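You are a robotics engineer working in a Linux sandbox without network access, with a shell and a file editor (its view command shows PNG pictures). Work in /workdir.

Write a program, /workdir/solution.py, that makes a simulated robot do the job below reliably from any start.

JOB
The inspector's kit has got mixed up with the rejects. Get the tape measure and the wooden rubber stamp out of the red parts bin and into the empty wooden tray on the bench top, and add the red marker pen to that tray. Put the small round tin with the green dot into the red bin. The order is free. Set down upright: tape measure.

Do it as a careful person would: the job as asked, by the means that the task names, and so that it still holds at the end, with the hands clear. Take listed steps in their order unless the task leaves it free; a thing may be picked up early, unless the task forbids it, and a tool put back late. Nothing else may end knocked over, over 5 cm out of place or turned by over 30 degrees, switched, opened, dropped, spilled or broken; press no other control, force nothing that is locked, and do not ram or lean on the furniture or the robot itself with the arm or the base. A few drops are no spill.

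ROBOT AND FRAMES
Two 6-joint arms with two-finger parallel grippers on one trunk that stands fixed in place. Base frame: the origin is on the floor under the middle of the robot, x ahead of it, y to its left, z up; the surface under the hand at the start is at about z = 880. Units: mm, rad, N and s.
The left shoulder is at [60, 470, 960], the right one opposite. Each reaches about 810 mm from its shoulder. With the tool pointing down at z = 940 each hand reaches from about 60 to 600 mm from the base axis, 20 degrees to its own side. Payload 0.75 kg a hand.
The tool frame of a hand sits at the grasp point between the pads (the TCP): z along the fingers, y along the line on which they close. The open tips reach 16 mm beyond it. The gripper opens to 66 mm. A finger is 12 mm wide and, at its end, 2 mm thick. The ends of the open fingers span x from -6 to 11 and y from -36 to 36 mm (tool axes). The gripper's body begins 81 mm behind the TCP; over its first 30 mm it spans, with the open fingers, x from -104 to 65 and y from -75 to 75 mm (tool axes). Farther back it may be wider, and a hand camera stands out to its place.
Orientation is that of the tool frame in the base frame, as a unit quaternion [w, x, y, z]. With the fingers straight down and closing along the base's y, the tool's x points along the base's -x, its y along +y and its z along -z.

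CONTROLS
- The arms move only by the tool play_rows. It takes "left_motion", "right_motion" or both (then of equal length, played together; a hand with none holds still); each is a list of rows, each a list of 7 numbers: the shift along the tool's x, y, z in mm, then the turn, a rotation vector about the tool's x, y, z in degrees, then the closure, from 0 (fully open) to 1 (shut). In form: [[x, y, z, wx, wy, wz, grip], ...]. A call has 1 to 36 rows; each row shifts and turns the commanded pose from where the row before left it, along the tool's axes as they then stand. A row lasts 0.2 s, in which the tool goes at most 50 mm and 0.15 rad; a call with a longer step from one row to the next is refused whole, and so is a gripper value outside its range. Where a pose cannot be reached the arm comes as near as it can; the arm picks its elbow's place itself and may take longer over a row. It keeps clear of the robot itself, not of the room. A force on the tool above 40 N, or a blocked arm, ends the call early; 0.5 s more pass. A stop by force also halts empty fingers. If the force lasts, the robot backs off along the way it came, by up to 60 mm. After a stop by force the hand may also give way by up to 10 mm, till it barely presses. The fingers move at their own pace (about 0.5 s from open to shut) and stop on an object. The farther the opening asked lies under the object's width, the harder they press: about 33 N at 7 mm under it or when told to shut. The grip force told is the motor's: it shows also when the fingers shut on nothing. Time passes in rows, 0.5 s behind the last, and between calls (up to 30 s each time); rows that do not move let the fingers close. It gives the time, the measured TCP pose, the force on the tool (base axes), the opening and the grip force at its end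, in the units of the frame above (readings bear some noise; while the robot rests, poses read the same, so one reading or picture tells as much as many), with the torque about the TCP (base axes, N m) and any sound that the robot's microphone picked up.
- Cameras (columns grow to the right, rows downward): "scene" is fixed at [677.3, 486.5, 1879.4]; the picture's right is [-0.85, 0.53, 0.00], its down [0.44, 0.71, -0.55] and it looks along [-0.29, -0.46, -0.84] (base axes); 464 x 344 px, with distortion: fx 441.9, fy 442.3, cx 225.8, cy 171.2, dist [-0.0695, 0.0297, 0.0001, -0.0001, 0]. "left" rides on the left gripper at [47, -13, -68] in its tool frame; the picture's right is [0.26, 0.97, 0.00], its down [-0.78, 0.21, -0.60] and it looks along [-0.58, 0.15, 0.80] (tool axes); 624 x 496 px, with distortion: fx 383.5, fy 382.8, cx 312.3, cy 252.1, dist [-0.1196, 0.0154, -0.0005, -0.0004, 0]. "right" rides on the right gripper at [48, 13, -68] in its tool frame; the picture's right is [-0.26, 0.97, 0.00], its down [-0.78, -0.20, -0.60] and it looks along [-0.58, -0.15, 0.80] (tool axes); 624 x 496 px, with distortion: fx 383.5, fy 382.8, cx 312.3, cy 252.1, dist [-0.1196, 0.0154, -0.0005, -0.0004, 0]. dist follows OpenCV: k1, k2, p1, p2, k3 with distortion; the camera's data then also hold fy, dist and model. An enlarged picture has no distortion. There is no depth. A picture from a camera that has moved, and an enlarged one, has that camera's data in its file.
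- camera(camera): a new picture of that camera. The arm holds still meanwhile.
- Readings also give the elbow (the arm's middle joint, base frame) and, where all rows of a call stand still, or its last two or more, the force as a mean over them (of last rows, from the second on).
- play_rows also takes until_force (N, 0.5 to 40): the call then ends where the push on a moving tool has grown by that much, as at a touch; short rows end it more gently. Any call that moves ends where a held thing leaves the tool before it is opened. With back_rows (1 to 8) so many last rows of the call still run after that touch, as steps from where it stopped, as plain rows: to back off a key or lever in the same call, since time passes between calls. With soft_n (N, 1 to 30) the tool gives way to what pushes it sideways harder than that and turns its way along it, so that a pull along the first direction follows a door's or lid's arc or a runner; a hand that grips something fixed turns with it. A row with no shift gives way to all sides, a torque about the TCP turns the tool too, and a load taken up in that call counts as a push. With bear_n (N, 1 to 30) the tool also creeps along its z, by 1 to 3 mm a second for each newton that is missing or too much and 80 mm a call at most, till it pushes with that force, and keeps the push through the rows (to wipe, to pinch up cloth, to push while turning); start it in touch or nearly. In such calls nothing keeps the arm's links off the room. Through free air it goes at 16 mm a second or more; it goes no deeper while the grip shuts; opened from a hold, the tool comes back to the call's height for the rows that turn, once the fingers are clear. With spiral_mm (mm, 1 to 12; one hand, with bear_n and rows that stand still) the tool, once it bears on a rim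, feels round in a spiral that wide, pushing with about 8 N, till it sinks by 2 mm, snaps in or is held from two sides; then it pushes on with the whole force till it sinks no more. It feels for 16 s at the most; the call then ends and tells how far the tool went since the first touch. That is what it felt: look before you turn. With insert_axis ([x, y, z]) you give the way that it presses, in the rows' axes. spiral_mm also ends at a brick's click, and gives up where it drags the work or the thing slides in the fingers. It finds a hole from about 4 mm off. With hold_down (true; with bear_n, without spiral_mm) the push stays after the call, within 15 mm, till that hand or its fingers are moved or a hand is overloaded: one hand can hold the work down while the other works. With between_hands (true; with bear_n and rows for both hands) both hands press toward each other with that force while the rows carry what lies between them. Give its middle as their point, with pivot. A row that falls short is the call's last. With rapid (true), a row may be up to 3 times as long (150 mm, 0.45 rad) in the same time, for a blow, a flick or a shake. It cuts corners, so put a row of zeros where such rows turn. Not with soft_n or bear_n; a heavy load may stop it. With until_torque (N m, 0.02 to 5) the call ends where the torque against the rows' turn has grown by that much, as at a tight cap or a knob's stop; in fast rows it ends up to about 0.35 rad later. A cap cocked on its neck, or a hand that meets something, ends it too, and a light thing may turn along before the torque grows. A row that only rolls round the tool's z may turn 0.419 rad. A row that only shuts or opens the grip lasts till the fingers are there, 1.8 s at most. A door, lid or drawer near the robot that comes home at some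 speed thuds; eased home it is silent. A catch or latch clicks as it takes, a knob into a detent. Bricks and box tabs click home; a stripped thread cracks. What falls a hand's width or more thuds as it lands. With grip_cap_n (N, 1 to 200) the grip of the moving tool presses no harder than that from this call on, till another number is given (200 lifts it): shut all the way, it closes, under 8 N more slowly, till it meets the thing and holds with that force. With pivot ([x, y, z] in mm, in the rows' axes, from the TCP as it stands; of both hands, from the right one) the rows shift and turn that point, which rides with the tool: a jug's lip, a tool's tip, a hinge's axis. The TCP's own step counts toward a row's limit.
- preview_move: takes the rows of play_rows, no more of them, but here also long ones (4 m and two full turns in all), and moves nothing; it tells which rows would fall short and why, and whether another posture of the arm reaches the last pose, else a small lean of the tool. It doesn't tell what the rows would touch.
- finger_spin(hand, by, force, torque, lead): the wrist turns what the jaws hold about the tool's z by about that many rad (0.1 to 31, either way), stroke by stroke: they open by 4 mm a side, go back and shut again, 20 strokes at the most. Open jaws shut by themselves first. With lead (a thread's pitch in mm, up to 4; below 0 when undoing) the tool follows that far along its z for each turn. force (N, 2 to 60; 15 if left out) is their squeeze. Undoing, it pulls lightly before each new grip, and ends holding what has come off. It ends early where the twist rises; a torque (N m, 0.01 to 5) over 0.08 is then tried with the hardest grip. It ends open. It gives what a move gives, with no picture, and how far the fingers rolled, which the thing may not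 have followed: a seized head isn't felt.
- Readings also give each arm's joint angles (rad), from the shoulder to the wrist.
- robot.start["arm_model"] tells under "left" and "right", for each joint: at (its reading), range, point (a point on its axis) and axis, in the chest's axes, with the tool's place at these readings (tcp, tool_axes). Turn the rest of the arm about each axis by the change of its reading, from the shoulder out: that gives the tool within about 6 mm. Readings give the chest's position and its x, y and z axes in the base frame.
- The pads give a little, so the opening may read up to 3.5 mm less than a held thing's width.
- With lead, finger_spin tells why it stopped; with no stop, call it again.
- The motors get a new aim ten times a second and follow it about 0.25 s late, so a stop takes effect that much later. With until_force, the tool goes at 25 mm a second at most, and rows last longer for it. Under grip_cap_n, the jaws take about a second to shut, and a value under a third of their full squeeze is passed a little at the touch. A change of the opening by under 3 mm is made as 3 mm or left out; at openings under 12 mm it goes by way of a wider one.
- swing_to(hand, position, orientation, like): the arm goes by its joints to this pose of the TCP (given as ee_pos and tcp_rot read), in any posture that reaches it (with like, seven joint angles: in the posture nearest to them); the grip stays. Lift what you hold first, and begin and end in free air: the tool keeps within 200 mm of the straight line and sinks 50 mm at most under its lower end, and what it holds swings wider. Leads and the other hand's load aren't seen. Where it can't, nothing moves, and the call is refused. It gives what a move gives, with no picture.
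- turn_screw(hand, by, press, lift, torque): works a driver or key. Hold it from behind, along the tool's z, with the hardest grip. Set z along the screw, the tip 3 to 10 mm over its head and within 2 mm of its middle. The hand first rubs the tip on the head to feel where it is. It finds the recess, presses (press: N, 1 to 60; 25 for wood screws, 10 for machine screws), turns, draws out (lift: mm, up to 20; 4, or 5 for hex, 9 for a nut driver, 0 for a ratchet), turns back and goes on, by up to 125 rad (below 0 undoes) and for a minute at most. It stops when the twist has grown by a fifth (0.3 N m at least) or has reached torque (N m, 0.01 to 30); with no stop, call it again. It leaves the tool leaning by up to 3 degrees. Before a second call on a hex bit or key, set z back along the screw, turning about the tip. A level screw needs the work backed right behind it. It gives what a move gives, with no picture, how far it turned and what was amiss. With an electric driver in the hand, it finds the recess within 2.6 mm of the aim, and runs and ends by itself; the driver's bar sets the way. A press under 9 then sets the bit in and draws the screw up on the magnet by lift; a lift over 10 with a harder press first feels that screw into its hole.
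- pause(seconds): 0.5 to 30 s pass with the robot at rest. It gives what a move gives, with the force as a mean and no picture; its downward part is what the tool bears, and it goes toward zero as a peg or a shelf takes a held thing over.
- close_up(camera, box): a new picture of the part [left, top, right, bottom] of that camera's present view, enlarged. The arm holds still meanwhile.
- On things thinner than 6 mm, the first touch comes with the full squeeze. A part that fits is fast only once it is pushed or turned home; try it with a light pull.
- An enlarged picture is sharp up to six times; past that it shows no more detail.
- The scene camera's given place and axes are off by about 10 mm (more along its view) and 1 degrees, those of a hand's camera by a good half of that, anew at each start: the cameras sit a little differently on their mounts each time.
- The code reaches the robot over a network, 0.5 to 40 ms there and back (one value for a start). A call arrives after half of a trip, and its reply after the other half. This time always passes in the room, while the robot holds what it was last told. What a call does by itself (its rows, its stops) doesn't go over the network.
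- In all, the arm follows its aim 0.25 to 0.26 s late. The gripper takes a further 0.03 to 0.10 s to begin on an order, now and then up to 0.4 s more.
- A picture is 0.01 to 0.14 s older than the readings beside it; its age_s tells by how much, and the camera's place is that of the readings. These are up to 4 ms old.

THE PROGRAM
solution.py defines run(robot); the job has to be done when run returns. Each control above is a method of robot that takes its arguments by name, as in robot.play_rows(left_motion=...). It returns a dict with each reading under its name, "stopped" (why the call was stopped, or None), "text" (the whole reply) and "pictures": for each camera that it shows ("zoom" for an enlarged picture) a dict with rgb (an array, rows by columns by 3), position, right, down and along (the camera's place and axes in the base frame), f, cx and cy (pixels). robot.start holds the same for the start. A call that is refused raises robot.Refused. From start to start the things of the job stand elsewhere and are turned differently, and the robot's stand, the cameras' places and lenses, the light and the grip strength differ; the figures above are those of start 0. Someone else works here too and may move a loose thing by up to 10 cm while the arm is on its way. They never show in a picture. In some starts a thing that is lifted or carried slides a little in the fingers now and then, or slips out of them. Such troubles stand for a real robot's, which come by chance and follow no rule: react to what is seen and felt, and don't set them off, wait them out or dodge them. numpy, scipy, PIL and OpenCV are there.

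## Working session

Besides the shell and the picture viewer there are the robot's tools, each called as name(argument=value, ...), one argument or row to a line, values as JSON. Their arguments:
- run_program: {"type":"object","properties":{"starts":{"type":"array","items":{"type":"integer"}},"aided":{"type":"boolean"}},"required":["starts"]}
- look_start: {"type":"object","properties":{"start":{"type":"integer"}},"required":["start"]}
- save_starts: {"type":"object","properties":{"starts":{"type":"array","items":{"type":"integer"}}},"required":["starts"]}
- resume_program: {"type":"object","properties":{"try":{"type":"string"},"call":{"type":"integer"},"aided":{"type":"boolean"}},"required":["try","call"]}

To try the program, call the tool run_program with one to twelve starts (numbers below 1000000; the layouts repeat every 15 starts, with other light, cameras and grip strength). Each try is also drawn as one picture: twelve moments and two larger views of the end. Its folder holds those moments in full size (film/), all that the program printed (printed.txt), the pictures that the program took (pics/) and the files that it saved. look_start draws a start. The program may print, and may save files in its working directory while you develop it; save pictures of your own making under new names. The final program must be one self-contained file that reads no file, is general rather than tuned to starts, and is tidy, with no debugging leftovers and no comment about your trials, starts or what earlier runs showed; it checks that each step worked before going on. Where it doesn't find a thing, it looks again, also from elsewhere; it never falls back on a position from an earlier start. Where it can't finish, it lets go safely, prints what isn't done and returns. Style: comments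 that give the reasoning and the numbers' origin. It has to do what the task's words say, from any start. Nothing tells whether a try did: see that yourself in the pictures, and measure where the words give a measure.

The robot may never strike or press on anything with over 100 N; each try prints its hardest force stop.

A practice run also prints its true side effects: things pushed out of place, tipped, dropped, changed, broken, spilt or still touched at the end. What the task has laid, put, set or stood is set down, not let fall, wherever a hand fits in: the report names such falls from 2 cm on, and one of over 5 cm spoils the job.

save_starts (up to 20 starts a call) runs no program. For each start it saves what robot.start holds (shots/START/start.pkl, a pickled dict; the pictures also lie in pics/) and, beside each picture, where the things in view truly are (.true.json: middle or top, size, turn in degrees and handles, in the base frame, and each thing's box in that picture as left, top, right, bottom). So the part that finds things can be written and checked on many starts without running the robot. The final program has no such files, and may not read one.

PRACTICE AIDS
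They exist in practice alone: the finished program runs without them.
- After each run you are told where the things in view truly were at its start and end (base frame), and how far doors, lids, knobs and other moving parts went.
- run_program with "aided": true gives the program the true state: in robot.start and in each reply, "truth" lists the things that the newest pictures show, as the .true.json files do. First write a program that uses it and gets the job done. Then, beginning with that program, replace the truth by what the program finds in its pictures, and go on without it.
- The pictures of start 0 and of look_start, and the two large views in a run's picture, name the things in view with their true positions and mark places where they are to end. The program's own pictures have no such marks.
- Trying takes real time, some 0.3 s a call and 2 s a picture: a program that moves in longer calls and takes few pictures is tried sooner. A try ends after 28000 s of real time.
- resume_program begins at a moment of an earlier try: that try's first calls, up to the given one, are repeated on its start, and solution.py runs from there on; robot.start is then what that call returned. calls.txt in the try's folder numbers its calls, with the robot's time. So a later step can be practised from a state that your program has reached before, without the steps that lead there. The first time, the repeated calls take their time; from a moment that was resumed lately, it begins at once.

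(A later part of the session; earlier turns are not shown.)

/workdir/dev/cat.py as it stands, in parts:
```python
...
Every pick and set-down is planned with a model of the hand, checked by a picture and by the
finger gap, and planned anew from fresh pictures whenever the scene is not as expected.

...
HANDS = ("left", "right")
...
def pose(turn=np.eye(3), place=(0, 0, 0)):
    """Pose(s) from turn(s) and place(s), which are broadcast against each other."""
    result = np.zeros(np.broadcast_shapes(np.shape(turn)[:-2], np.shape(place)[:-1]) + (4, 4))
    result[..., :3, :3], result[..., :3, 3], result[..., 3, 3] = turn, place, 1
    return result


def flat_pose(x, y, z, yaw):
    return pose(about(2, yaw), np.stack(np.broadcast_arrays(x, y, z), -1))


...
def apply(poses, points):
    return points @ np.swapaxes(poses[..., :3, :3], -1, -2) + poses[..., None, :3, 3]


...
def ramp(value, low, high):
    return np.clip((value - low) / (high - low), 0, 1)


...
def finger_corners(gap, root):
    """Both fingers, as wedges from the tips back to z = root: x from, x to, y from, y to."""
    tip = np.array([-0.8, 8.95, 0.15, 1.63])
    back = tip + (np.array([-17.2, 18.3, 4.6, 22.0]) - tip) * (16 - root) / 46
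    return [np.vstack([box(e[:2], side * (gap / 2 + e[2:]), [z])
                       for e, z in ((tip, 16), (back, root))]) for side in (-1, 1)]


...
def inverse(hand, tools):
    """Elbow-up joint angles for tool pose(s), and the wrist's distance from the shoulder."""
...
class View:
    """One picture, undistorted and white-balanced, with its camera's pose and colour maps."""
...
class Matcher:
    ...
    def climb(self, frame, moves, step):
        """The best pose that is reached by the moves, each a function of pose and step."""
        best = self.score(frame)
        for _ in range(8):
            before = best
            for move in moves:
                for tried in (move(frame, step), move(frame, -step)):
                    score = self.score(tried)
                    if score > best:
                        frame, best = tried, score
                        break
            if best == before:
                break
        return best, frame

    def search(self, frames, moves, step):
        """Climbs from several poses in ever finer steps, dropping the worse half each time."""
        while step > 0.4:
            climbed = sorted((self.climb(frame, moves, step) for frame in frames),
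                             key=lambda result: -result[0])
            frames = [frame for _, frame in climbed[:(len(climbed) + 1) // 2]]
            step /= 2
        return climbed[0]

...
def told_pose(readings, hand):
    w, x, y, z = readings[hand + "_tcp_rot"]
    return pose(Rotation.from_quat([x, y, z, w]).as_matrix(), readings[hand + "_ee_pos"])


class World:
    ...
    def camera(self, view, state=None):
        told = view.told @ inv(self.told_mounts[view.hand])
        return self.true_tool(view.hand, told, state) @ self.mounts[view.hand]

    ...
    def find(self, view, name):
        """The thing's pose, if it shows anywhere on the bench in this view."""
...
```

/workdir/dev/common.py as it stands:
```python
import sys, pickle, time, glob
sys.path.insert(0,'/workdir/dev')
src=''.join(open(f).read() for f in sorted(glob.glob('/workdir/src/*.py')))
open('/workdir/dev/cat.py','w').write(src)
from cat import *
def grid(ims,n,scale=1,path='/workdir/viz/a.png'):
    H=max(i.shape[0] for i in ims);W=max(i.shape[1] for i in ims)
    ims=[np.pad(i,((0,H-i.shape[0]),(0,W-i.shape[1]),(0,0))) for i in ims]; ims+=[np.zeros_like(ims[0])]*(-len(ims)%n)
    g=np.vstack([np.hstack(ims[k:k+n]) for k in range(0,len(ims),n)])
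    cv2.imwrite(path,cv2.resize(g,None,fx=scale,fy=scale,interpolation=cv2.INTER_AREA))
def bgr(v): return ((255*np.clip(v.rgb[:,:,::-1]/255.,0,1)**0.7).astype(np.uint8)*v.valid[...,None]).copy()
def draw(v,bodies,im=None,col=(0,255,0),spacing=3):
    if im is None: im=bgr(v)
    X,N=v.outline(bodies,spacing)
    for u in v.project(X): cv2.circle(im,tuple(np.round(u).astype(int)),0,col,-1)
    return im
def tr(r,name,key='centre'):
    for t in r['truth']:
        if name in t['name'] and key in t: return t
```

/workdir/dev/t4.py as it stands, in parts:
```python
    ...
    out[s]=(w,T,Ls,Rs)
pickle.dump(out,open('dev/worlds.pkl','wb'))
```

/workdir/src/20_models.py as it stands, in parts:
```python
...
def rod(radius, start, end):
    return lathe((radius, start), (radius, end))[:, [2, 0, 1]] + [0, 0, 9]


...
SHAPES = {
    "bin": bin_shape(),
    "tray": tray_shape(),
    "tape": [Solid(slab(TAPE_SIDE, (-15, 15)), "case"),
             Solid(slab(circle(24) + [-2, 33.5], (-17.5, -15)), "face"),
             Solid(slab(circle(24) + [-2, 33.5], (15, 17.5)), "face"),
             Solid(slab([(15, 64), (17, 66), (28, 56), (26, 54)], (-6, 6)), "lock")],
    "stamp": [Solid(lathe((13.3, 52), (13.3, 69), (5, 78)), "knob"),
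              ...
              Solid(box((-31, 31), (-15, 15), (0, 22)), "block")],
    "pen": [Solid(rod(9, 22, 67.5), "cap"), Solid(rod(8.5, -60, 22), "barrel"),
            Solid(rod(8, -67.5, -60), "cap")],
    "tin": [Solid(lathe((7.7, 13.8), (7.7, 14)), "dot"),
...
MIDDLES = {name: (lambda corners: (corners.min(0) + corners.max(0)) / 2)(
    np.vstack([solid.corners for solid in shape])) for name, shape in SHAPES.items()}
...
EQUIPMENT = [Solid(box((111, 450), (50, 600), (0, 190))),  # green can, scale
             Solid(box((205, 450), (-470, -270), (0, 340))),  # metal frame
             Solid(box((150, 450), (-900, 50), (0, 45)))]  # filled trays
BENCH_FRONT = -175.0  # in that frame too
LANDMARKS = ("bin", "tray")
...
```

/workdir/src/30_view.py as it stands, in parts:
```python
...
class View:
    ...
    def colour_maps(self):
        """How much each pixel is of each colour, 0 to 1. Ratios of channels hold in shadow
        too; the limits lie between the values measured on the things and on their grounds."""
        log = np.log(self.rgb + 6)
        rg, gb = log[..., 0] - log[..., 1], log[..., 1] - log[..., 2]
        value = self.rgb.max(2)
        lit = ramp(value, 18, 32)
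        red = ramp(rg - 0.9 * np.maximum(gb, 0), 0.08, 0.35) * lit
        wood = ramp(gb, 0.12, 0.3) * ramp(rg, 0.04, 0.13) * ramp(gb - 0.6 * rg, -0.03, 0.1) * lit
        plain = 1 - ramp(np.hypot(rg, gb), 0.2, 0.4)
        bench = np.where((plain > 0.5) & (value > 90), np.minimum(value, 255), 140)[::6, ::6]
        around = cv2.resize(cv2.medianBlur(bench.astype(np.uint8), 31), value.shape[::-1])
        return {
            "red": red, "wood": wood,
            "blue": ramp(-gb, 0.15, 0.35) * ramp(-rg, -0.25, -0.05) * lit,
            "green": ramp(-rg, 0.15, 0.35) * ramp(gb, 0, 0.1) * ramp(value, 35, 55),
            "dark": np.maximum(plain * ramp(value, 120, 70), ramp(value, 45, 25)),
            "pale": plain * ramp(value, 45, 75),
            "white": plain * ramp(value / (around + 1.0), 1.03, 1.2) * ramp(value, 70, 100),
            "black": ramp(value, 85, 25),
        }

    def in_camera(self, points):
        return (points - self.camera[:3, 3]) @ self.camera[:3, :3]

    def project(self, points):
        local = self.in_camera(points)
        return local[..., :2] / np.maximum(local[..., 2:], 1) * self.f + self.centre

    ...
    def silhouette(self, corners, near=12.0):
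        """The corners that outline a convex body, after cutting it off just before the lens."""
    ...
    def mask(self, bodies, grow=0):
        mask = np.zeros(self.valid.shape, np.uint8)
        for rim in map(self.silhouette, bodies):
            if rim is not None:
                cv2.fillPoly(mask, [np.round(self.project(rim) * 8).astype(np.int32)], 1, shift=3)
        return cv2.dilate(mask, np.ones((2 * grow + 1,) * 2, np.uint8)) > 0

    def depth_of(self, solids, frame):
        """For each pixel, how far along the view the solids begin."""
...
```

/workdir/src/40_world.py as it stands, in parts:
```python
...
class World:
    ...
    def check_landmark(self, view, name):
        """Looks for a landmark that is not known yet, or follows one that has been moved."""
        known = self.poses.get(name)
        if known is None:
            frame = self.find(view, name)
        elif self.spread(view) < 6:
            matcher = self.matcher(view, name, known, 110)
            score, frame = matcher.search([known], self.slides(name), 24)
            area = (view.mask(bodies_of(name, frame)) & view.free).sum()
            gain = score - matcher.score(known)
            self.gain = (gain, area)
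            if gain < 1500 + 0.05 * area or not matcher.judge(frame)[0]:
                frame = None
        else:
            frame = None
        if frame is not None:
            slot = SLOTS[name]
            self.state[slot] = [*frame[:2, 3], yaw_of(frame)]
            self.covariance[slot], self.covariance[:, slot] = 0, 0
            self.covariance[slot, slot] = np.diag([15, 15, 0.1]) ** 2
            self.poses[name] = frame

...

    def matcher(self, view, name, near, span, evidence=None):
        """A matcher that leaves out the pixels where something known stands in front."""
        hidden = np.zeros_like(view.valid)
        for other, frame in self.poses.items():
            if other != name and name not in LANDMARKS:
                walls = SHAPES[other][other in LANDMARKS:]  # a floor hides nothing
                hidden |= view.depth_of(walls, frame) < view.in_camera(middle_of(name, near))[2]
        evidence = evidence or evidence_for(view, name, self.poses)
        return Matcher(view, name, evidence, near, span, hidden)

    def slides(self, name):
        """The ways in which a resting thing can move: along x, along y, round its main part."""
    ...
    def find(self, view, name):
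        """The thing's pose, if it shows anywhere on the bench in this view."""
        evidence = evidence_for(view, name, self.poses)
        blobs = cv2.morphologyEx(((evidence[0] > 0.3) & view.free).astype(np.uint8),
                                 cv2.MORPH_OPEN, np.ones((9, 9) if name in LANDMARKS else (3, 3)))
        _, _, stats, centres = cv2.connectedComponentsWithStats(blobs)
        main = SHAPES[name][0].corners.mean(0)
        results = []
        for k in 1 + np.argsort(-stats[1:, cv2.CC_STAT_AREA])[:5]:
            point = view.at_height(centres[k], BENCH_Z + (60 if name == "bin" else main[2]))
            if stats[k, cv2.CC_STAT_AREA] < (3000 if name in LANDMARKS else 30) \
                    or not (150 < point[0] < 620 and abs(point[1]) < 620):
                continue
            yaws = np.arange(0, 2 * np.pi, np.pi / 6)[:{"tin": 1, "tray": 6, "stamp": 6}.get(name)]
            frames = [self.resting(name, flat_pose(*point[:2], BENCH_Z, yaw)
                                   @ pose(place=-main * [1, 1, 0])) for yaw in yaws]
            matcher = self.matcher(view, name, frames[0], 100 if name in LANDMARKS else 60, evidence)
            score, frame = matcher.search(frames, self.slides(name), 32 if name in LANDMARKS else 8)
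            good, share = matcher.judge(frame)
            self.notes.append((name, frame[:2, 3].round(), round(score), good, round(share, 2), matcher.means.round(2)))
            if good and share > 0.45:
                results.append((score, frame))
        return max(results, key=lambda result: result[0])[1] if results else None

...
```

View /workdir/viz/a.png

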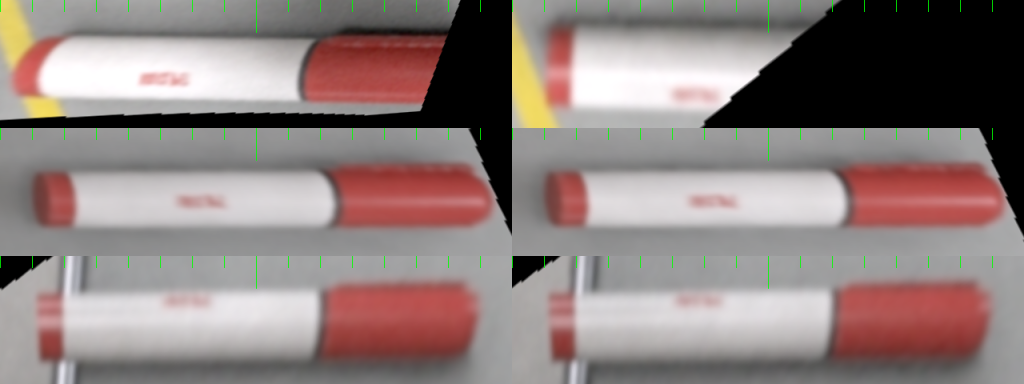

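```bash
cd /workdir; python3 - <<'EOF'
s=open('src/20_models.py').read()
s=s.replace('rod(9, 22, 67.5)','rod(9, 20.5, 67.5)').replace('rod(8.5, -60, 22)','rod(8.5, -61, 20.5)').replace('rod(8, -67.5, -60)','rod(8, -67.5, -61)')
open('src/20_models.py','w').write(s)
s=open('src/30_view.py').read()
s=s.replace('''            "dark": np.maximum(plain * ramp(value, 120, 70), ramp(value, 45, 25)),
''','''            "dark": ramp(value, 75, 50) * ramp(rg, 0.75, 0.45) * ramp(gb, 0.55, 0.3),
''')
open('src/30_view.py','w').write(s)
EOF
cat > src/35_find.py <<'EOF'
# ----------------------------------------------------------------------------- finding things

def bodies_of(name, frame):
    return [apply(frame, solid.corners) for solid in SHAPES[name]]


def middle_of(name, frame):
    return apply(frame, MIDDLES[name][None])[0]


def evidence_for(view, name, poses):
    """For each of the thing's colours, how far each pixel speaks for (up to 1) or against (down
    to -1) such a part being there. What the known ground shows anyway says nothing for it."""
    m = view.maps
    others = {other: view.mask(bodies_of(other, frame), 2)
              for other, frame in poses.items() if other != name}
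    nowhere = np.zeros_like(view.valid)
    in_bin, in_tray = others.pop("bin", nowhere), others.pop("tray", nowhere)
    taken = np.any([nowhere, *others.values()], axis=0)
    colours = dict.fromkeys(solid.colour for solid in SHAPES[name])
    if name in LANDMARKS:
        return {colour: (2 * m[colour] - 1) * ~(taken | in_bin) for colour in colours}
    contained = in_bin | in_tray
    bench = view.mask([apply(poses["bin"], box((BENCH_FRONT, 150), (-800, 500), [0]))])
    taken |= ~(contained | bench & ~view.mask([apply(poses["bin"], EQUIPMENT[0].corners)]))
    plain = np.minimum(m["pale"] + m["dark"], 1)
    foreign = np.where(contained, 2 * plain - 1, plain - 1)  # grey says nothing on the bench
    case = np.maximum(2 * np.maximum(m["dark"], m["blue"]) - 1,
                      np.where(contained, foreign, 2 * plain * ramp(m["value"], 120, 80) - 1))
    evidence = {
        "case": case - m["blue"] / 2,
        "face": case / 2 + m["blue"],
        "knob": np.maximum(2 * m["dark"] - 1, foreign * ramp(m["value"], 130, 90) - 0.5)
        - 2 * m["blue"],
        "block": np.minimum(2 * np.maximum(m["wood"], m["pale"] * in_bin) - 1, ~in_tray | in_bin),
        "cap": np.minimum(2 * m["red"] - 1, ~in_bin),
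        "barrel": foreign + m["white"] / 2 - m["dark"],
        "dot": 2 * m["green"] - 1,
        "metal": foreign - m["green"],
    }
    return {colour: np.clip(evidence[colour], -1, ~taken) for colour in colours}


class Matcher:
    """Scores poses of a thing by painting its parts over the evidence in a window that reaches
    span mm beyond the given poses. The window has 200 cells along its longer side at the most."""

    def __init__(self, view, name, evidence, frames, span, hidden):
        self.view = view
        self.corners = np.vstack([solid.corners for solid in SHAPES[name]])
        self.splits = np.cumsum([len(solid.corners) for solid in SHAPES[name]])[:-1]
        self.labels = [2 + list(evidence).index(solid.colour) for solid in SHAPES[name]]
        pixels = view.project(apply(np.array(frames), self.corners)).reshape(-1, 2)
        margin = span * view.f / max(view.in_camera(middle_of(name, frames[0]))[2], 60) + 10
        size = np.array(view.valid.shape[::-1])
        self.origin = np.clip(pixels.min(0) - margin, -size / 2, size)
        extent = np.clip(pixels.max(0) + margin, self.origin + 20, 1.5 * size) - self.origin
        self.scale = min(200 / extent.max(), 1.5)
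        # Layer 0 is unpainted, layer 1 a halo round the thing, where its main colour must end.
        main = next(iter(evidence.values()))
        layers = [0 * main, -np.maximum(main, 0), *evidence.values(), np.ones(main.shape)]
        *layers, self.seen = [
            cv2.warpAffine((layer * (view.free & ~hidden)).astype(np.float32),
                           np.c_[np.eye(2), -self.origin] * self.scale,
                           tuple((extent * self.scale).astype(int))) for layer in layers]
        self.layers = np.array(layers).reshape(len(layers), -1)
        self.cells = np.arange(self.seen.size)

    def paint(self, frame):
        """The layer that each cell shows."""
        points = apply(frame, self.corners)
        depths = np.split(self.view.in_camera(points)[:, 2], self.splits)
        rims = []
        for part, depth in zip(np.split(points, self.splits), depths):
            part = part if depth.min() > 12 else self.view.silhouette(part)
            pixels = -np.ones((1, 2)) * 999 if part is None else self.view.project(part)
            rims.append(cv2.convexHull(((pixels - self.origin) * self.scale * 8).astype(np.int32)))
        label = np.zeros(self.seen.shape, np.uint8)
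        cv2.polylines(label, rims, True, 1, thickness=9, shift=3)
        for k in np.argsort([-depth.mean() for depth in depths]):
            cv2.fillConvexPoly(label, rims[k], self.labels[k], shift=3)
        return label.ravel()

    def score(self, frame):
        """The evidence for a pose, summed over the picture's pixels."""
        return self.layers[self.paint(frame), self.cells].sum() / self.scale ** 2

    def climb(self, frame, moves, step):
        """The best pose that is reached by the moves, each a function of pose and step."""
        best = self.score(frame)
        for _ in range(8):
            before = best
            for move in moves:
                for tried in (move(frame, step), move(frame, -step)):
                    score = self.score(tried)
                    if score > best:
                        frame, best = tried, score
                        break
            if best == before:
                break
        return best, frame

    def search(self, frames, moves, step, finest=0.5):
        """Climbs from several poses in ever finer steps, dropping the worse half each time."""
        while True:
            climbed = sorted((self.climb(frame, moves, step) for frame in frames),
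                             key=lambda result: -result[0])
            frames, step = [frame for _, frame in climbed[:(len(climbed) + 1) // 2]], step / 2
            if step < finest:
                return climbed[0]

    def judge(self, frame):
        """Whether the evidence bears a pose out, and what share of the main colour is in sight."""
        label = self.paint(frame)
        sums, seen, cells = (np.bincount(label, weights, len(self.layers)) for weights in (
            self.layers[label, self.cells], self.seen.ravel(), None))
        halo, main = sums[1:3] / (seen[1:3] + 1)
        rest = sums[3:].sum() / (seen[3:].sum() + 1)
        self.means = np.array([halo, main, rest])
        return main > 0.45 and rest > -0.25 and halo > -0.35, seen[2] / (cells[2] + 1)


EOF
python3 - <<'EOF'
s=open('/workdir/src/20_models.py').read()
s=s.replace('(-6, 6)), "lock")','(-6, 6)), "face")')
open('/workdir/src/20_models.py','w').write(s)
s=open('/workdir/src/30_view.py').read()
s=s.replace('''"red": red, "wood": wood,''','''"value": value, "red": red, "wood": wood,''')
open('/workdir/src/30_view.py','w').write(s)
s=open('/workdir/src/40_world.py').read()
s=s.replace('self.matcher(view, name, known, 110)','self.matcher(view, name, [known], 110)')
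s=s.replace('''def matcher(self, view, name, near, span, evidence=None):''','''def matcher(self, view, name, frames, span, evidence=None):''')
s=s.replace('''                hidden |= view.depth_of(walls, frame) < view.in_camera(middle_of(name, near))[2]''','''                hidden |= view.depth_of(walls, frame) < depth''')
s=s.replace('''        hidden = np.zeros_like(view.valid)
''','''        hidden, depth = np.zeros_like(view.valid), view.in_camera(middle_of(name, frames[0]))[2]
''')
s=s.replace('Matcher(view, name, evidence, near, span, hidden)','Matcher(view, name, evidence, frames, span, hidden)')
s=s.replace('((evidence[0] > 0.3) & view.free)','((evidence[SHAPES[name][0].colour] > 0.3) & view.free)')
s=s.replace('''            matcher = self.matcher(view, name, frames[0], 100 if name in LANDMARKS else 60, evidence)
            score, frame = matcher.search(frames, self.slides(name), 32 if name in LANDMARKS else 8)
''','''            step = 32 if name in LANDMARKS else 8
            matcher = self.matcher(view, name, frames, 3 * step, evidence)
            score, frame = matcher.search(frames, self.slides(name), step, 2)
            if score > 0:
                matcher = self.matcher(view, name, [frame], step, evidence)
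                score, frame = matcher.search([frame], self.slides(name), 4)
''')
s=s.replace('''            if good and share > 0.45:''','''            if name == "tape":  # shadows are dark too, but have no blue
                good &= view.maps["blue"][view.mask(bodies_of(name, frame))].sum() > 0.02 * score
            if good and share > 0.45:''')
open('/workdir/src/40_world.py','w').write(s)
EOF
python3 dev/t3.py 8 | grep -v False; python3 dev/t3.py 12 2
```

```text
left 0.4+1.7s n=164 med=0.21 None [array([-1.2, -4.8])] ['tape [ 0.9 -4.6] 1', 'pen [16.7 -9.8] -0', 'tin [-4.   2.1] 85']
       bin [438. 114.] 64373 True 0.85 [-0.15  0.9   0.  ]
       tape [380. 110.] 2005 True 0.52 [-0.04  0.9   0.9 ]
       pen [ 488. -365.] 684 True 1.0 [-0.03  0.82  0.33]
       tin [467. 262.] 288 True 1.0 [ 0.    0.84 -0.  ]
right 0.3+2.1s n=355 med=0.11 None [array([0.9, 1.8]), array([5.4, 1.6])] []
       tray [ 418. -101.] 81451 True 0.84 [-0.07  0.83  0.  ]
       stamp [ 440. -169.] 113 True 0.06 [-0.07  0.55 -0.01]
left 0.2+1.3s n=158 med=0.35 [    0. 31300.] [array([0.2, 3.3]), array([3.2, 3.1])] ['tape [ 1.3 -1.4] 3', 'tin [-1.7  1.3] 89']
       tape [381. 122.] 3692 True 1.0 [-0.01  0.69  0.33]
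       tin [470. 270.] 133 True 1.0 [ 0.   0.8 -0. ]
right 0.2+1.5s n=210 med=0.28 [  374. 56131.] [array([0. , 3.4]), array([3.4, 2.8])] ['pen [ 9.2 -2.1] 1']
       tape [383. 124.] 2563 True 0.22 [-0.    0.89  0.82]
       pen [ 482. -349.] 1587 True 0.92 [-0.05  0.97  0.25]
left 0.2+1.9s n=210 med=0.22 [ 611. 4095.] [array([-0.6,  4. ]), array([2.8, 3.2])] ['tape [-0.3 -1.3] 1', 'tin [-2.2  0.8] 78']
       tape [379. 122.] 3068 True 1.0 [-0.13  0.84  0.95]
       tin [469. 270.] 164 True 1.0 [0.   0.58 0.02]
left 0.2+1.4s n=126 med=0.28 [0. 0.] [array([-0.8,  3.7]), array([2.8, 2.9])] ['tape [-0.8 -0.6] 0']
       tape [378. 123.] 8839 True 1.0 [-0.14  0.86  0.99]
right 0.2+1.8s n=285 med=0.18 [  582. 57762.] [array([-0.1,  4.4]), array([3.2, 4.5])] []
       tape [ 485. -346.] 1217 True 0.08 [-0.06  0.61  0.  ]
right 0.2+2.6s n=226 med=0.22 [  535. 47586.] [array([0.2, 4.7]), array([3.3, 5. ])] ['pen [ 8.2 -0.5] 1']
       tape [ 241. -178.] 2228 True 0.11 [-0.06  0.53  0.  ]
       pen [ 481. -346.] 8821 True 0.71 [-0.03  0.98  0.32]
left 0.2+1.9s n=360 med=0.23 [ 1412. 56338.] [array([0.5, 5.4]), array([3.5, 4.4])] ['tape [-0.5  0.6] 1']
       tape [380. 126.] 5629 True 1.0 [-0.11  0.89  0.89]
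right 0.2+1.6s n=264 med=0.12 [   83. 79519.] [array([0.1, 5. ]), array([3.6, 4.5])] []
left 0.4+1.2s n=126 med=0.10 None [array([-0.1, -1.4])] ['tin [-1.5  1.2] -125']
right 0.6+1.8s n=335 med=0.12 None [array([ 1.6, -2.8]), array([ 4.4, -3.2])] []
left 0.2+1.3s n=163 med=0.15 None [array([-1.3, -0.2]), array([ 2.4, -1. ])] ['tape [ 0.3 -1.4] 2', 'tin [-6.2  2.1] -120']
right 0.2+1.7s n=137 med=0.18 [  144. 58011.] [array([-1. ,  0.2]), array([ 2.9, -0.4])] ['pen [ 6.9 -3.6] 2']
left 0.2+1.6s n=143 med=0.19 [  73. 8124.] [array([0.6, 0.2]), array([ 2.8, -0.2])] ['tape [-0.6 -0.3] 0', 'tin [-1.9  5.4] -116']
left 0.2+1.4s n=203 med=0.22 [  487. 41511.] [array([0.1, 0.2]), array([ 2.4, -0.1])] ['tape [-2.5 -0.1] 4', 'tin [-2.6  3.5] -103']
right 0.2+1.9s n=239 med=0.12 [  413. 43980.] [array([-0.6,  1. ]), array([0.6, 0.8])] []
right 0.2+1.8s n=159 med=0.24 [  648. 36476.] [array([-0.5,  1. ]), array([0.6, 0.6])] []
left 0.2+1.6s n=213 med=0.44 [ 1577. 96275.] [array([0.4, 1.2]), array([1.1, 0.6])] ['tape [-0.2 -0.2] 4', 'stamp [ -79.1 -104. ] 154']
right 0.2+1.9s n=253 med=0.16 [    0. 76401.] [array([0.6, 1.5]), array([1. , 0.9])] []
left 0.4+1.4s n=143 med=0.18 None [array([7., 0.])] ['tape [ 0.9 -5.5] 2', 'pen [117.8  -3.7] -178']
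right 0.5+1.7s n=340 med=0.15 None [array([-3.5, -0.1]), array([-2.1, -0.6])] []
left 0.2+1.1s n=185 med=0.17 [   14. 38296.] [array([-3.7, -0.6]), array([-2.7, -1. ])] ['tape [ 0.6 -0.8] 3', 'tin [-2.8  1.6] 89']
right 0.2+1.4s n=156 med=0.19 [  619. 54106.] [array([-3.8, -0.6]), array([-1.9, -1.2])] ['pen [ 4.  -1.9] 0']
left 0.2+1.5s n=214 med=0.21 [  570. 15792.] [array([-3.2, -0.6]), array([-2.4, -1.2])] ['tape [-0.1 -0. ] 0', 'tin [-1.5  1. ] 96']
left 0.2+1.5s n=120 med=0.27 [  69. 4676.] [array([-3.1, -0.9]), array([-2.3, -1.6])] ['tape [-0.5 -0.5] -1', 'stamp [-0.7  0.9] -177', 'tin [-0.9  1.6] 89']
right 0.2+2.0s n=224 med=0.14 [  724. 39010.] [array([-3.1, -0.6]), array([-2.8, -0.8])] []
right 0.2+1.6s n=161 med=0.19 [  357. 32675.] [array([-3.1, -0.5]), array([-2.9, -0.7])] ['pen [-1.  -1.1] -0']
left 0.2+1.7s n=331 med=0.23 [    0. 60830.] [array([-2.2, -0.7]), array([-2.3, -0.8])] ['tape [-0.2  0.4] 0']
right 0.2+1.9s n=220 med=0.14 [  880. 70232.] [array([-2.2, -0.8]), array([-2.4, -1.1])] ['pen [-1.1 -2.2] 2']
```

```bash
cd /workdir; cat > dev/t6.py <<'EOF'
from common import *
np.set_printoptions(suppress=True,linewidth=200,precision=2)
out=pickle.load(open('dev/worlds.pkl','rb')); ims=[]
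for s,(w,T,Ls,Rs) in out.items():
    for k in (0,9,11):
        r,h=Ls[k]; v=View(r['pictures'][h],w.greys[h]); v.hand=h; v.camera=w.mounts[h]; v.free=v.valid&~v.mask(finger_corners(66,-55),4); v.camera=w.camera(v)
        F=flat_pose(*T['stamp']['centre'][:2],884,np.pi/2); w.poses['tape']=flat_pose(*T['tape']['centre'][:2],884,-np.pi/2)
        w.notes=[]; f=w.find(v,'stamp'); print([n for n in w.notes if n[2]>300])
        e=evidence_for(v,'stamp',w.poses); c=v.project(middle_of('stamp',F)); sc=180/(100*v.f/v.in_camera(F[:3,3])[2]*1.2)
        M=np.c_[np.eye(2)*sc,90-c*sc]
        a=draw(v,bodies_of('stamp',F)); b=(np.dstack([e['block'],e['knob'],e['knob']])*127+127).astype(np.uint8)
        ims+=[cv2.warpAffine(x,M,(180,180)) for x in (a,b)]
grid(ims,6,1)
EOF
python3 dev/t6.py
```

```text
[('stamp', array([469., 120.]), 1345, np.False_, np.float64(1.0), array([-0.  ,  0.11,  0.48]))]
[('stamp', array([466., 122.]), 1526, np.False_, np.float64(1.0), array([0.  , 0.37, 0.48]))]
[('stamp', array([464., 121.]), 4683, np.False_, np.float64(1.0), array([-0.  ,  0.28,  0.59]))]
[('stamp', array([470.,  71.]), 1247, np.False_, np.float64(1.0), array([-0.  ,  0.09,  0.51]))]
[('stamp', array([464.,  71.]), 2043, np.False_, np.float64(0.93), array([-0.  ,  0.29,  0.56]))]
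[('stamp', array([465.,  70.]), 1465, np.False_, np.float64(1.0), array([0.  , 0.41, 0.5 ]))]
[('stamp', array([469., 120.]), 1323, np.False_, np.float64(1.0), array([-0.  ,  0.19,  0.49]))]
[('stamp', array([468., 120.]), 836, np.False_, np.float64(0.41), array([0.  , 0.39, 0.42]))]
[('stamp', array([463., 121.]), 3383, np.True_, np.float64(0.62), array([-0.02,  0.58,  0.61]))]
```

View /workdir/viz/a.png

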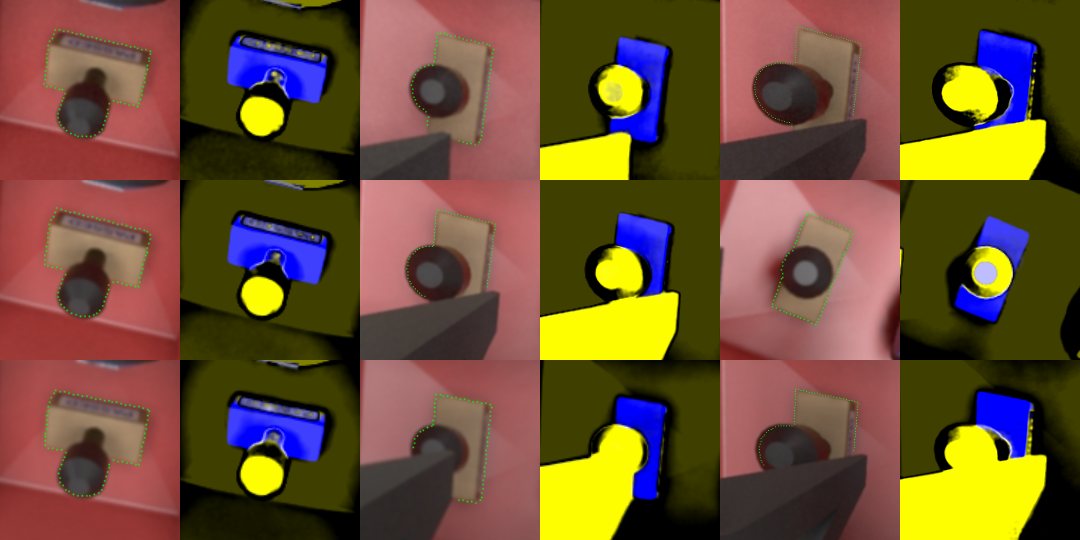

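```bash
cd /workdir; python3 - <<'EOF'
s=open('src/30_view.py').read()
s=s.replace('''            "dark": ramp(value, 75, 50) * ramp(rg, 0.75, 0.45) * ramp(gb, 0.55, 0.3),
''','''            "dark": np.maximum(plain * ramp(value, 80, 55), ramp(value, 52, 36)),
''')
open('src/30_view.py','w').write(s)
s=open('src/35_find.py').read()
s=s.replace('''        "knob": np.maximum(2 * m["dark"] - 1, foreign * ramp(m["value"], 130, 90) - 0.5)
        - 2 * m["blue"],''','''        "knob": 2 * np.maximum(m["dark"], 0.7 * m["pale"] * contained) - 1 - 2 * m["blue"],''')
open('src/35_find.py','w').write(s)
EOF
python3 dev/t6.py;  python3 dev/t3.py 8 12 2 | cut -c1-220
```

```text
[('stamp', array([466., 120.]), 2084, np.True_, np.float64(1.0), array([-0.  ,  0.76,  0.45]))]
[('stamp', array([466., 122.]), 2033, np.True_, np.float64(1.0), array([-0.  ,  0.74,  0.48]))]
[('stamp', array([465., 121.]), 7465, np.True_, np.float64(1.0), array([-0.03,  0.81,  0.59]))]
[('stamp', array([467.,  71.]), 1887, np.True_, np.float64(1.0), array([-0.  ,  0.72,  0.47]))]
[('stamp', array([465.,  71.]), 3094, np.True_, np.float64(0.95), array([-0.01,  0.75,  0.55]))]
[('stamp', array([466.,  71.]), 1987, np.True_, np.float64(1.0), array([-0.  ,  0.81,  0.5 ]))]
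[('stamp', array([467., 119.]), 1834, np.True_, np.float64(1.0), array([-0.  ,  0.7 ,  0.46]))]
[('stamp', array([467., 120.]), 988, np.True_, np.float64(0.4), array([-0.  ,  0.73,  0.43]))]
[('stamp', array([466., 120.]), 4568, np.True_, np.float64(0.67), array([-0.01,  0.94,  0.62]))]
left 0.4+2.0s n=164 med=0.21 None [array([-1.2, -4.8])] ['tape [ 0.9 -3.6] 1', 'stamp [0.6 2.8] -171', 'pen [16.7 -9.8] -0', 'tin [-4.   2.1] 85']
right 0.4+2.0s n=355 med=0.11 None [array([0.9, 1.8]), array([5.4, 1.6])] []
left 0.2+1.9s n=158 med=0.35 [    0. 31300.] [array([0.2, 3.3]), array([3.2, 3.1])] ['tape [0.7 0. ] 3', 'stamp [1.5 0.7] -173', 'tin [-1.7  1.3] 89']
right 0.2+1.8s n=210 med=0.28 [  374. 56131.] [array([0. , 3.4]), array([3.4, 2.8])] ['pen [ 9.2 -2.1] 1']
left 0.2+2.0s n=210 med=0.22 [ 611. 4095.] [array([-0.6,  4. ]), array([2.8, 3.2])] ['tape [-0.2 -0.6] 1', 'stamp [1.4 1.4] 178', 'tin [-2.2  0.8] 78']
left 0.2+2.0s n=126 med=0.28 [0. 0.] [array([-0.8,  3.7]), array([2.8, 2.9])] ['tape [-0.3 -0.9] 1', 'stamp [0.8 1.3] 177']
right 0.2+1.9s n=285 med=0.18 [  582. 57762.] [array([-0.1,  4.4]), array([3.2, 4.5])] []
right 0.2+2.6s n=226 med=0.22 [  535. 47586.] [array([0.2, 4.7]), array([3.3, 5. ])] ['pen [ 8.2 -0.5] 1']
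left 0.2+1.9s n=360 med=0.23 [ 1412. 56338.] [array([0.5, 5.4]), array([3.5, 4.4])] ['tape [ 0.1 -0.9] 1']
right 0.2+1.8s n=264 med=0.12 [   83. 79519.] [array([0.1, 5. ]), array([3.6, 4.5])] []
left 0.4+1.3s n=126 med=0.10 None [array([-0.1, -1.4])] ['tin [-1.5  1.2] -125']
right 0.6+1.8s n=335 med=0.12 None [array([ 1.6, -2.8]), array([ 4.4, -3.2])] []
left 0.2+1.5s n=163 med=0.15 None [array([-1.3, -0.2]), array([ 2.4, -1. ])] ['tape [-0.4 -0.4] 3', 'stamp [1.1 1.2] -177', 'tin [-6.2  2.1] -120']
right 0.2+1.9s n=137 med=0.18 [  144. 58011.] [array([-1. ,  0.2]), array([ 2.9, -0.4])] ['pen [ 6.9 -3.6] 2']
left 0.3+2.3s n=143 med=0.19 [  73. 8124.] [array([0.6, 0.2]), array([ 2.8, -0.2])] ['tape [-0.3  0.3] -0', 'stamp [0.9 1.3] 179', 'tin [-1.9  5.4] -116']
left 0.2+2.0s n=203 med=0.22 [  487. 41511.] [array([0.1, 0.2]), array([ 2.4, -0.1])] ['tape [-2.1  0.9] -1', 'stamp [1. 1.] -180', 'tin [-2.6  3.5] -103']
right 0.2+2.0s n=239 med=0.12 [  413. 43980.] [array([-0.6,  1. ]), array([0.6, 0.8])] []
right 0.2+2.3s n=159 med=0.24 [  648. 36476.] [array([-0.5,  1. ]), array([0.6, 0.6])] []
left 0.2+2.0s n=213 med=0.44 [ 1577. 96275.] [array([0.4, 1.2]), array([1.1, 0.6])] ['tape [-0.3 -0.1] 4', 'stamp [ -80.  -104.5] 151']
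right 0.2+1.7s n=254 med=0.16 [    0. 76401.] [array([0.6, 1.5]), array([1. , 0.9])] ['stamp [-1.  -0.7] 94']
left 0.4+1.5s n=143 med=0.18 None [array([7., 0.])] ['tape [ 0.4 -5. ] 3', 'stamp [0.3 4.5] -167', 'pen [117.8  -3.7] -178']
right 0.4+1.6s n=340 med=0.15 None [array([-3.5, -0.1]), array([-2.1, -0.6])] []
left 0.2+1.4s n=185 med=0.17 [   14. 38296.] [array([-3.7, -0.6]), array([-2.7, -1. ])] ['tape [-0.1  0.6] 3', 'stamp [1.5 0.1] -178', 'tin [-2.8  1.6] 89']
right 0.2+1.7s n=156 med=0.19 [  619. 54106.] [array([-3.8, -0.6]), array([-1.9, -1.2])] ['pen [ 4.  -1.9] 0']
left 0.2+1.8s n=214 med=0.21 [  570. 15792.] [array([-3.2, -0.6]), array([-2.4, -1.2])] ['tape [-0.2  0.1] -0', 'tin [-1.5  1. ] 96']
left 0.2+2.2s n=120 med=0.27 [  69. 4676.] [array([-3.1, -0.9]), array([-2.3, -1.6])] ['tape [-0.4 -0.5] 0', 'stamp [1.4 0.3] -178', 'tin [-0.9  1.6] 89']
right 0.2+1.7s n=224 med=0.14 [  724. 39010.] [array([-3.1, -0.6]), array([-2.8, -0.8])] []
right 0.2+1.9s n=161 med=0.19 [  357. 32675.] [array([-3.1, -0.5]), array([-2.9, -0.7])] ['pen [-1.  -1.1] -0']
left 0.2+1.8s n=331 med=0.23 [    0. 60830.] [array([-2.2, -0.7]), array([-2.3, -0.8])] ['tape [ 0.1 -0.1] -0']
right 0.2+1.8s n=220 med=0.14 [  880. 70232.] [array([-2.2, -0.8]), array([-2.4, -1.1])] ['pen [-1.1 -2.2] 2']
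```

```bash
cd /workdir; cat > dev/t7.py <<'EOF'
from common import *
np.set_printoptions(suppress=True,linewidth=200,precision=4)
for s in (8,12,2):
    L=pickle.load(open(f'runs/007_start{s}/log.pkl','rb'))
    for h in HANDS:
        prev=inverse(h,told_pose(L[0][1],h))[0]; D=[];E=[]
        for t,r,e in L:
            if t=='move' and e[0]==h:
                qc=inverse(h,pose(e[2],e[1]))[0]; qm=np.array(r[h+'_joint angles'])[[0,1,3,4,5,6]]
                D.append(qc-prev); E.append(qc-qm); prev=qc
        D=np.array(D);E=np.array(E)
        print(s,h)
        for sg in(1,-1):
            print('  ',sg,[f"{np.median(E[sg*D[:,j]>.05,j]):.4f}±{np.std(E[sg*D[:,j]>.05,j]):.4f}" for j in range(6)])
EOF
python3 dev/t7.py
```

```text
8 left
   1 ['0.0066±0.0044', '0.0086±0.0052', '0.0073±0.0057', '-0.0041±0.0000', '-0.0046±0.0055', '0.0067±0.0024']
   -1 ['0.0000±0.0042', '-0.0218±0.0057', '-0.0048±0.0091', '-0.0016±0.0018', '-0.0061±0.0033', '-0.0017±0.0049']
8 right
   1 ['0.0070±0.0044', '0.0001±0.0082', '0.0072±0.0084', '-0.0002±0.0000', '-0.0030±0.0098', '0.0080±0.0023']
   -1 ['0.0009±0.0069', '-0.0244±0.0083', '0.0093±0.0214', '-0.0052±0.0002', '-0.0050±0.0062', '0.0012±0.0076']
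12 left
   1 ['0.0048±0.0072', '0.0055±0.0066', '0.0105±0.0056', '-0.0064±0.0000', '0.0012±0.0055', '0.0024±0.0074']
   -1 ['-0.0007±0.0045', '-0.0272±0.0074', '-0.0092±0.0114', '-0.0005±0.0027', '-0.0069±0.0038', '-0.0027±0.0055']
12 right
   1 ['-0.0028±0.0041', '-0.0036±0.0072', '0.0090±0.0078', '0.0115±0.0015', '0.0014±0.0078', '0.0037±0.0025']
   -1 ['-0.0071±0.0027', '-0.0334±0.0105', '-0.0066±0.0131', '0.0057±0.0018', '-0.0079±0.0053', '-0.0043±0.0026']
2 left
   1 ['0.0061±0.0058', '0.0050±0.0071', '0.0092±0.0073', '-0.0051±0.0000', '0.0002±0.0071', '0.0050±0.0039']
   -1 ['0.0013±0.0074', '-0.0229±0.0062', '-0.0025±0.0127', '-0.0006±0.0003', '-0.0060±0.0043', '-0.0010±0.0092']
2 right
   1 ['-0.0015±0.0040', '-0.0065±0.0094', '0.0114±0.0076', '0.0128±0.0000', '-0.0043±0.0074', '0.0031±0.0050']
   -1 ['-0.0042±0.0030', '-0.0356±0.0112', '0.0063±0.0171', '0.0064±0.0034', '-0.0066±0.0048', '-0.0035±0.0023']
```

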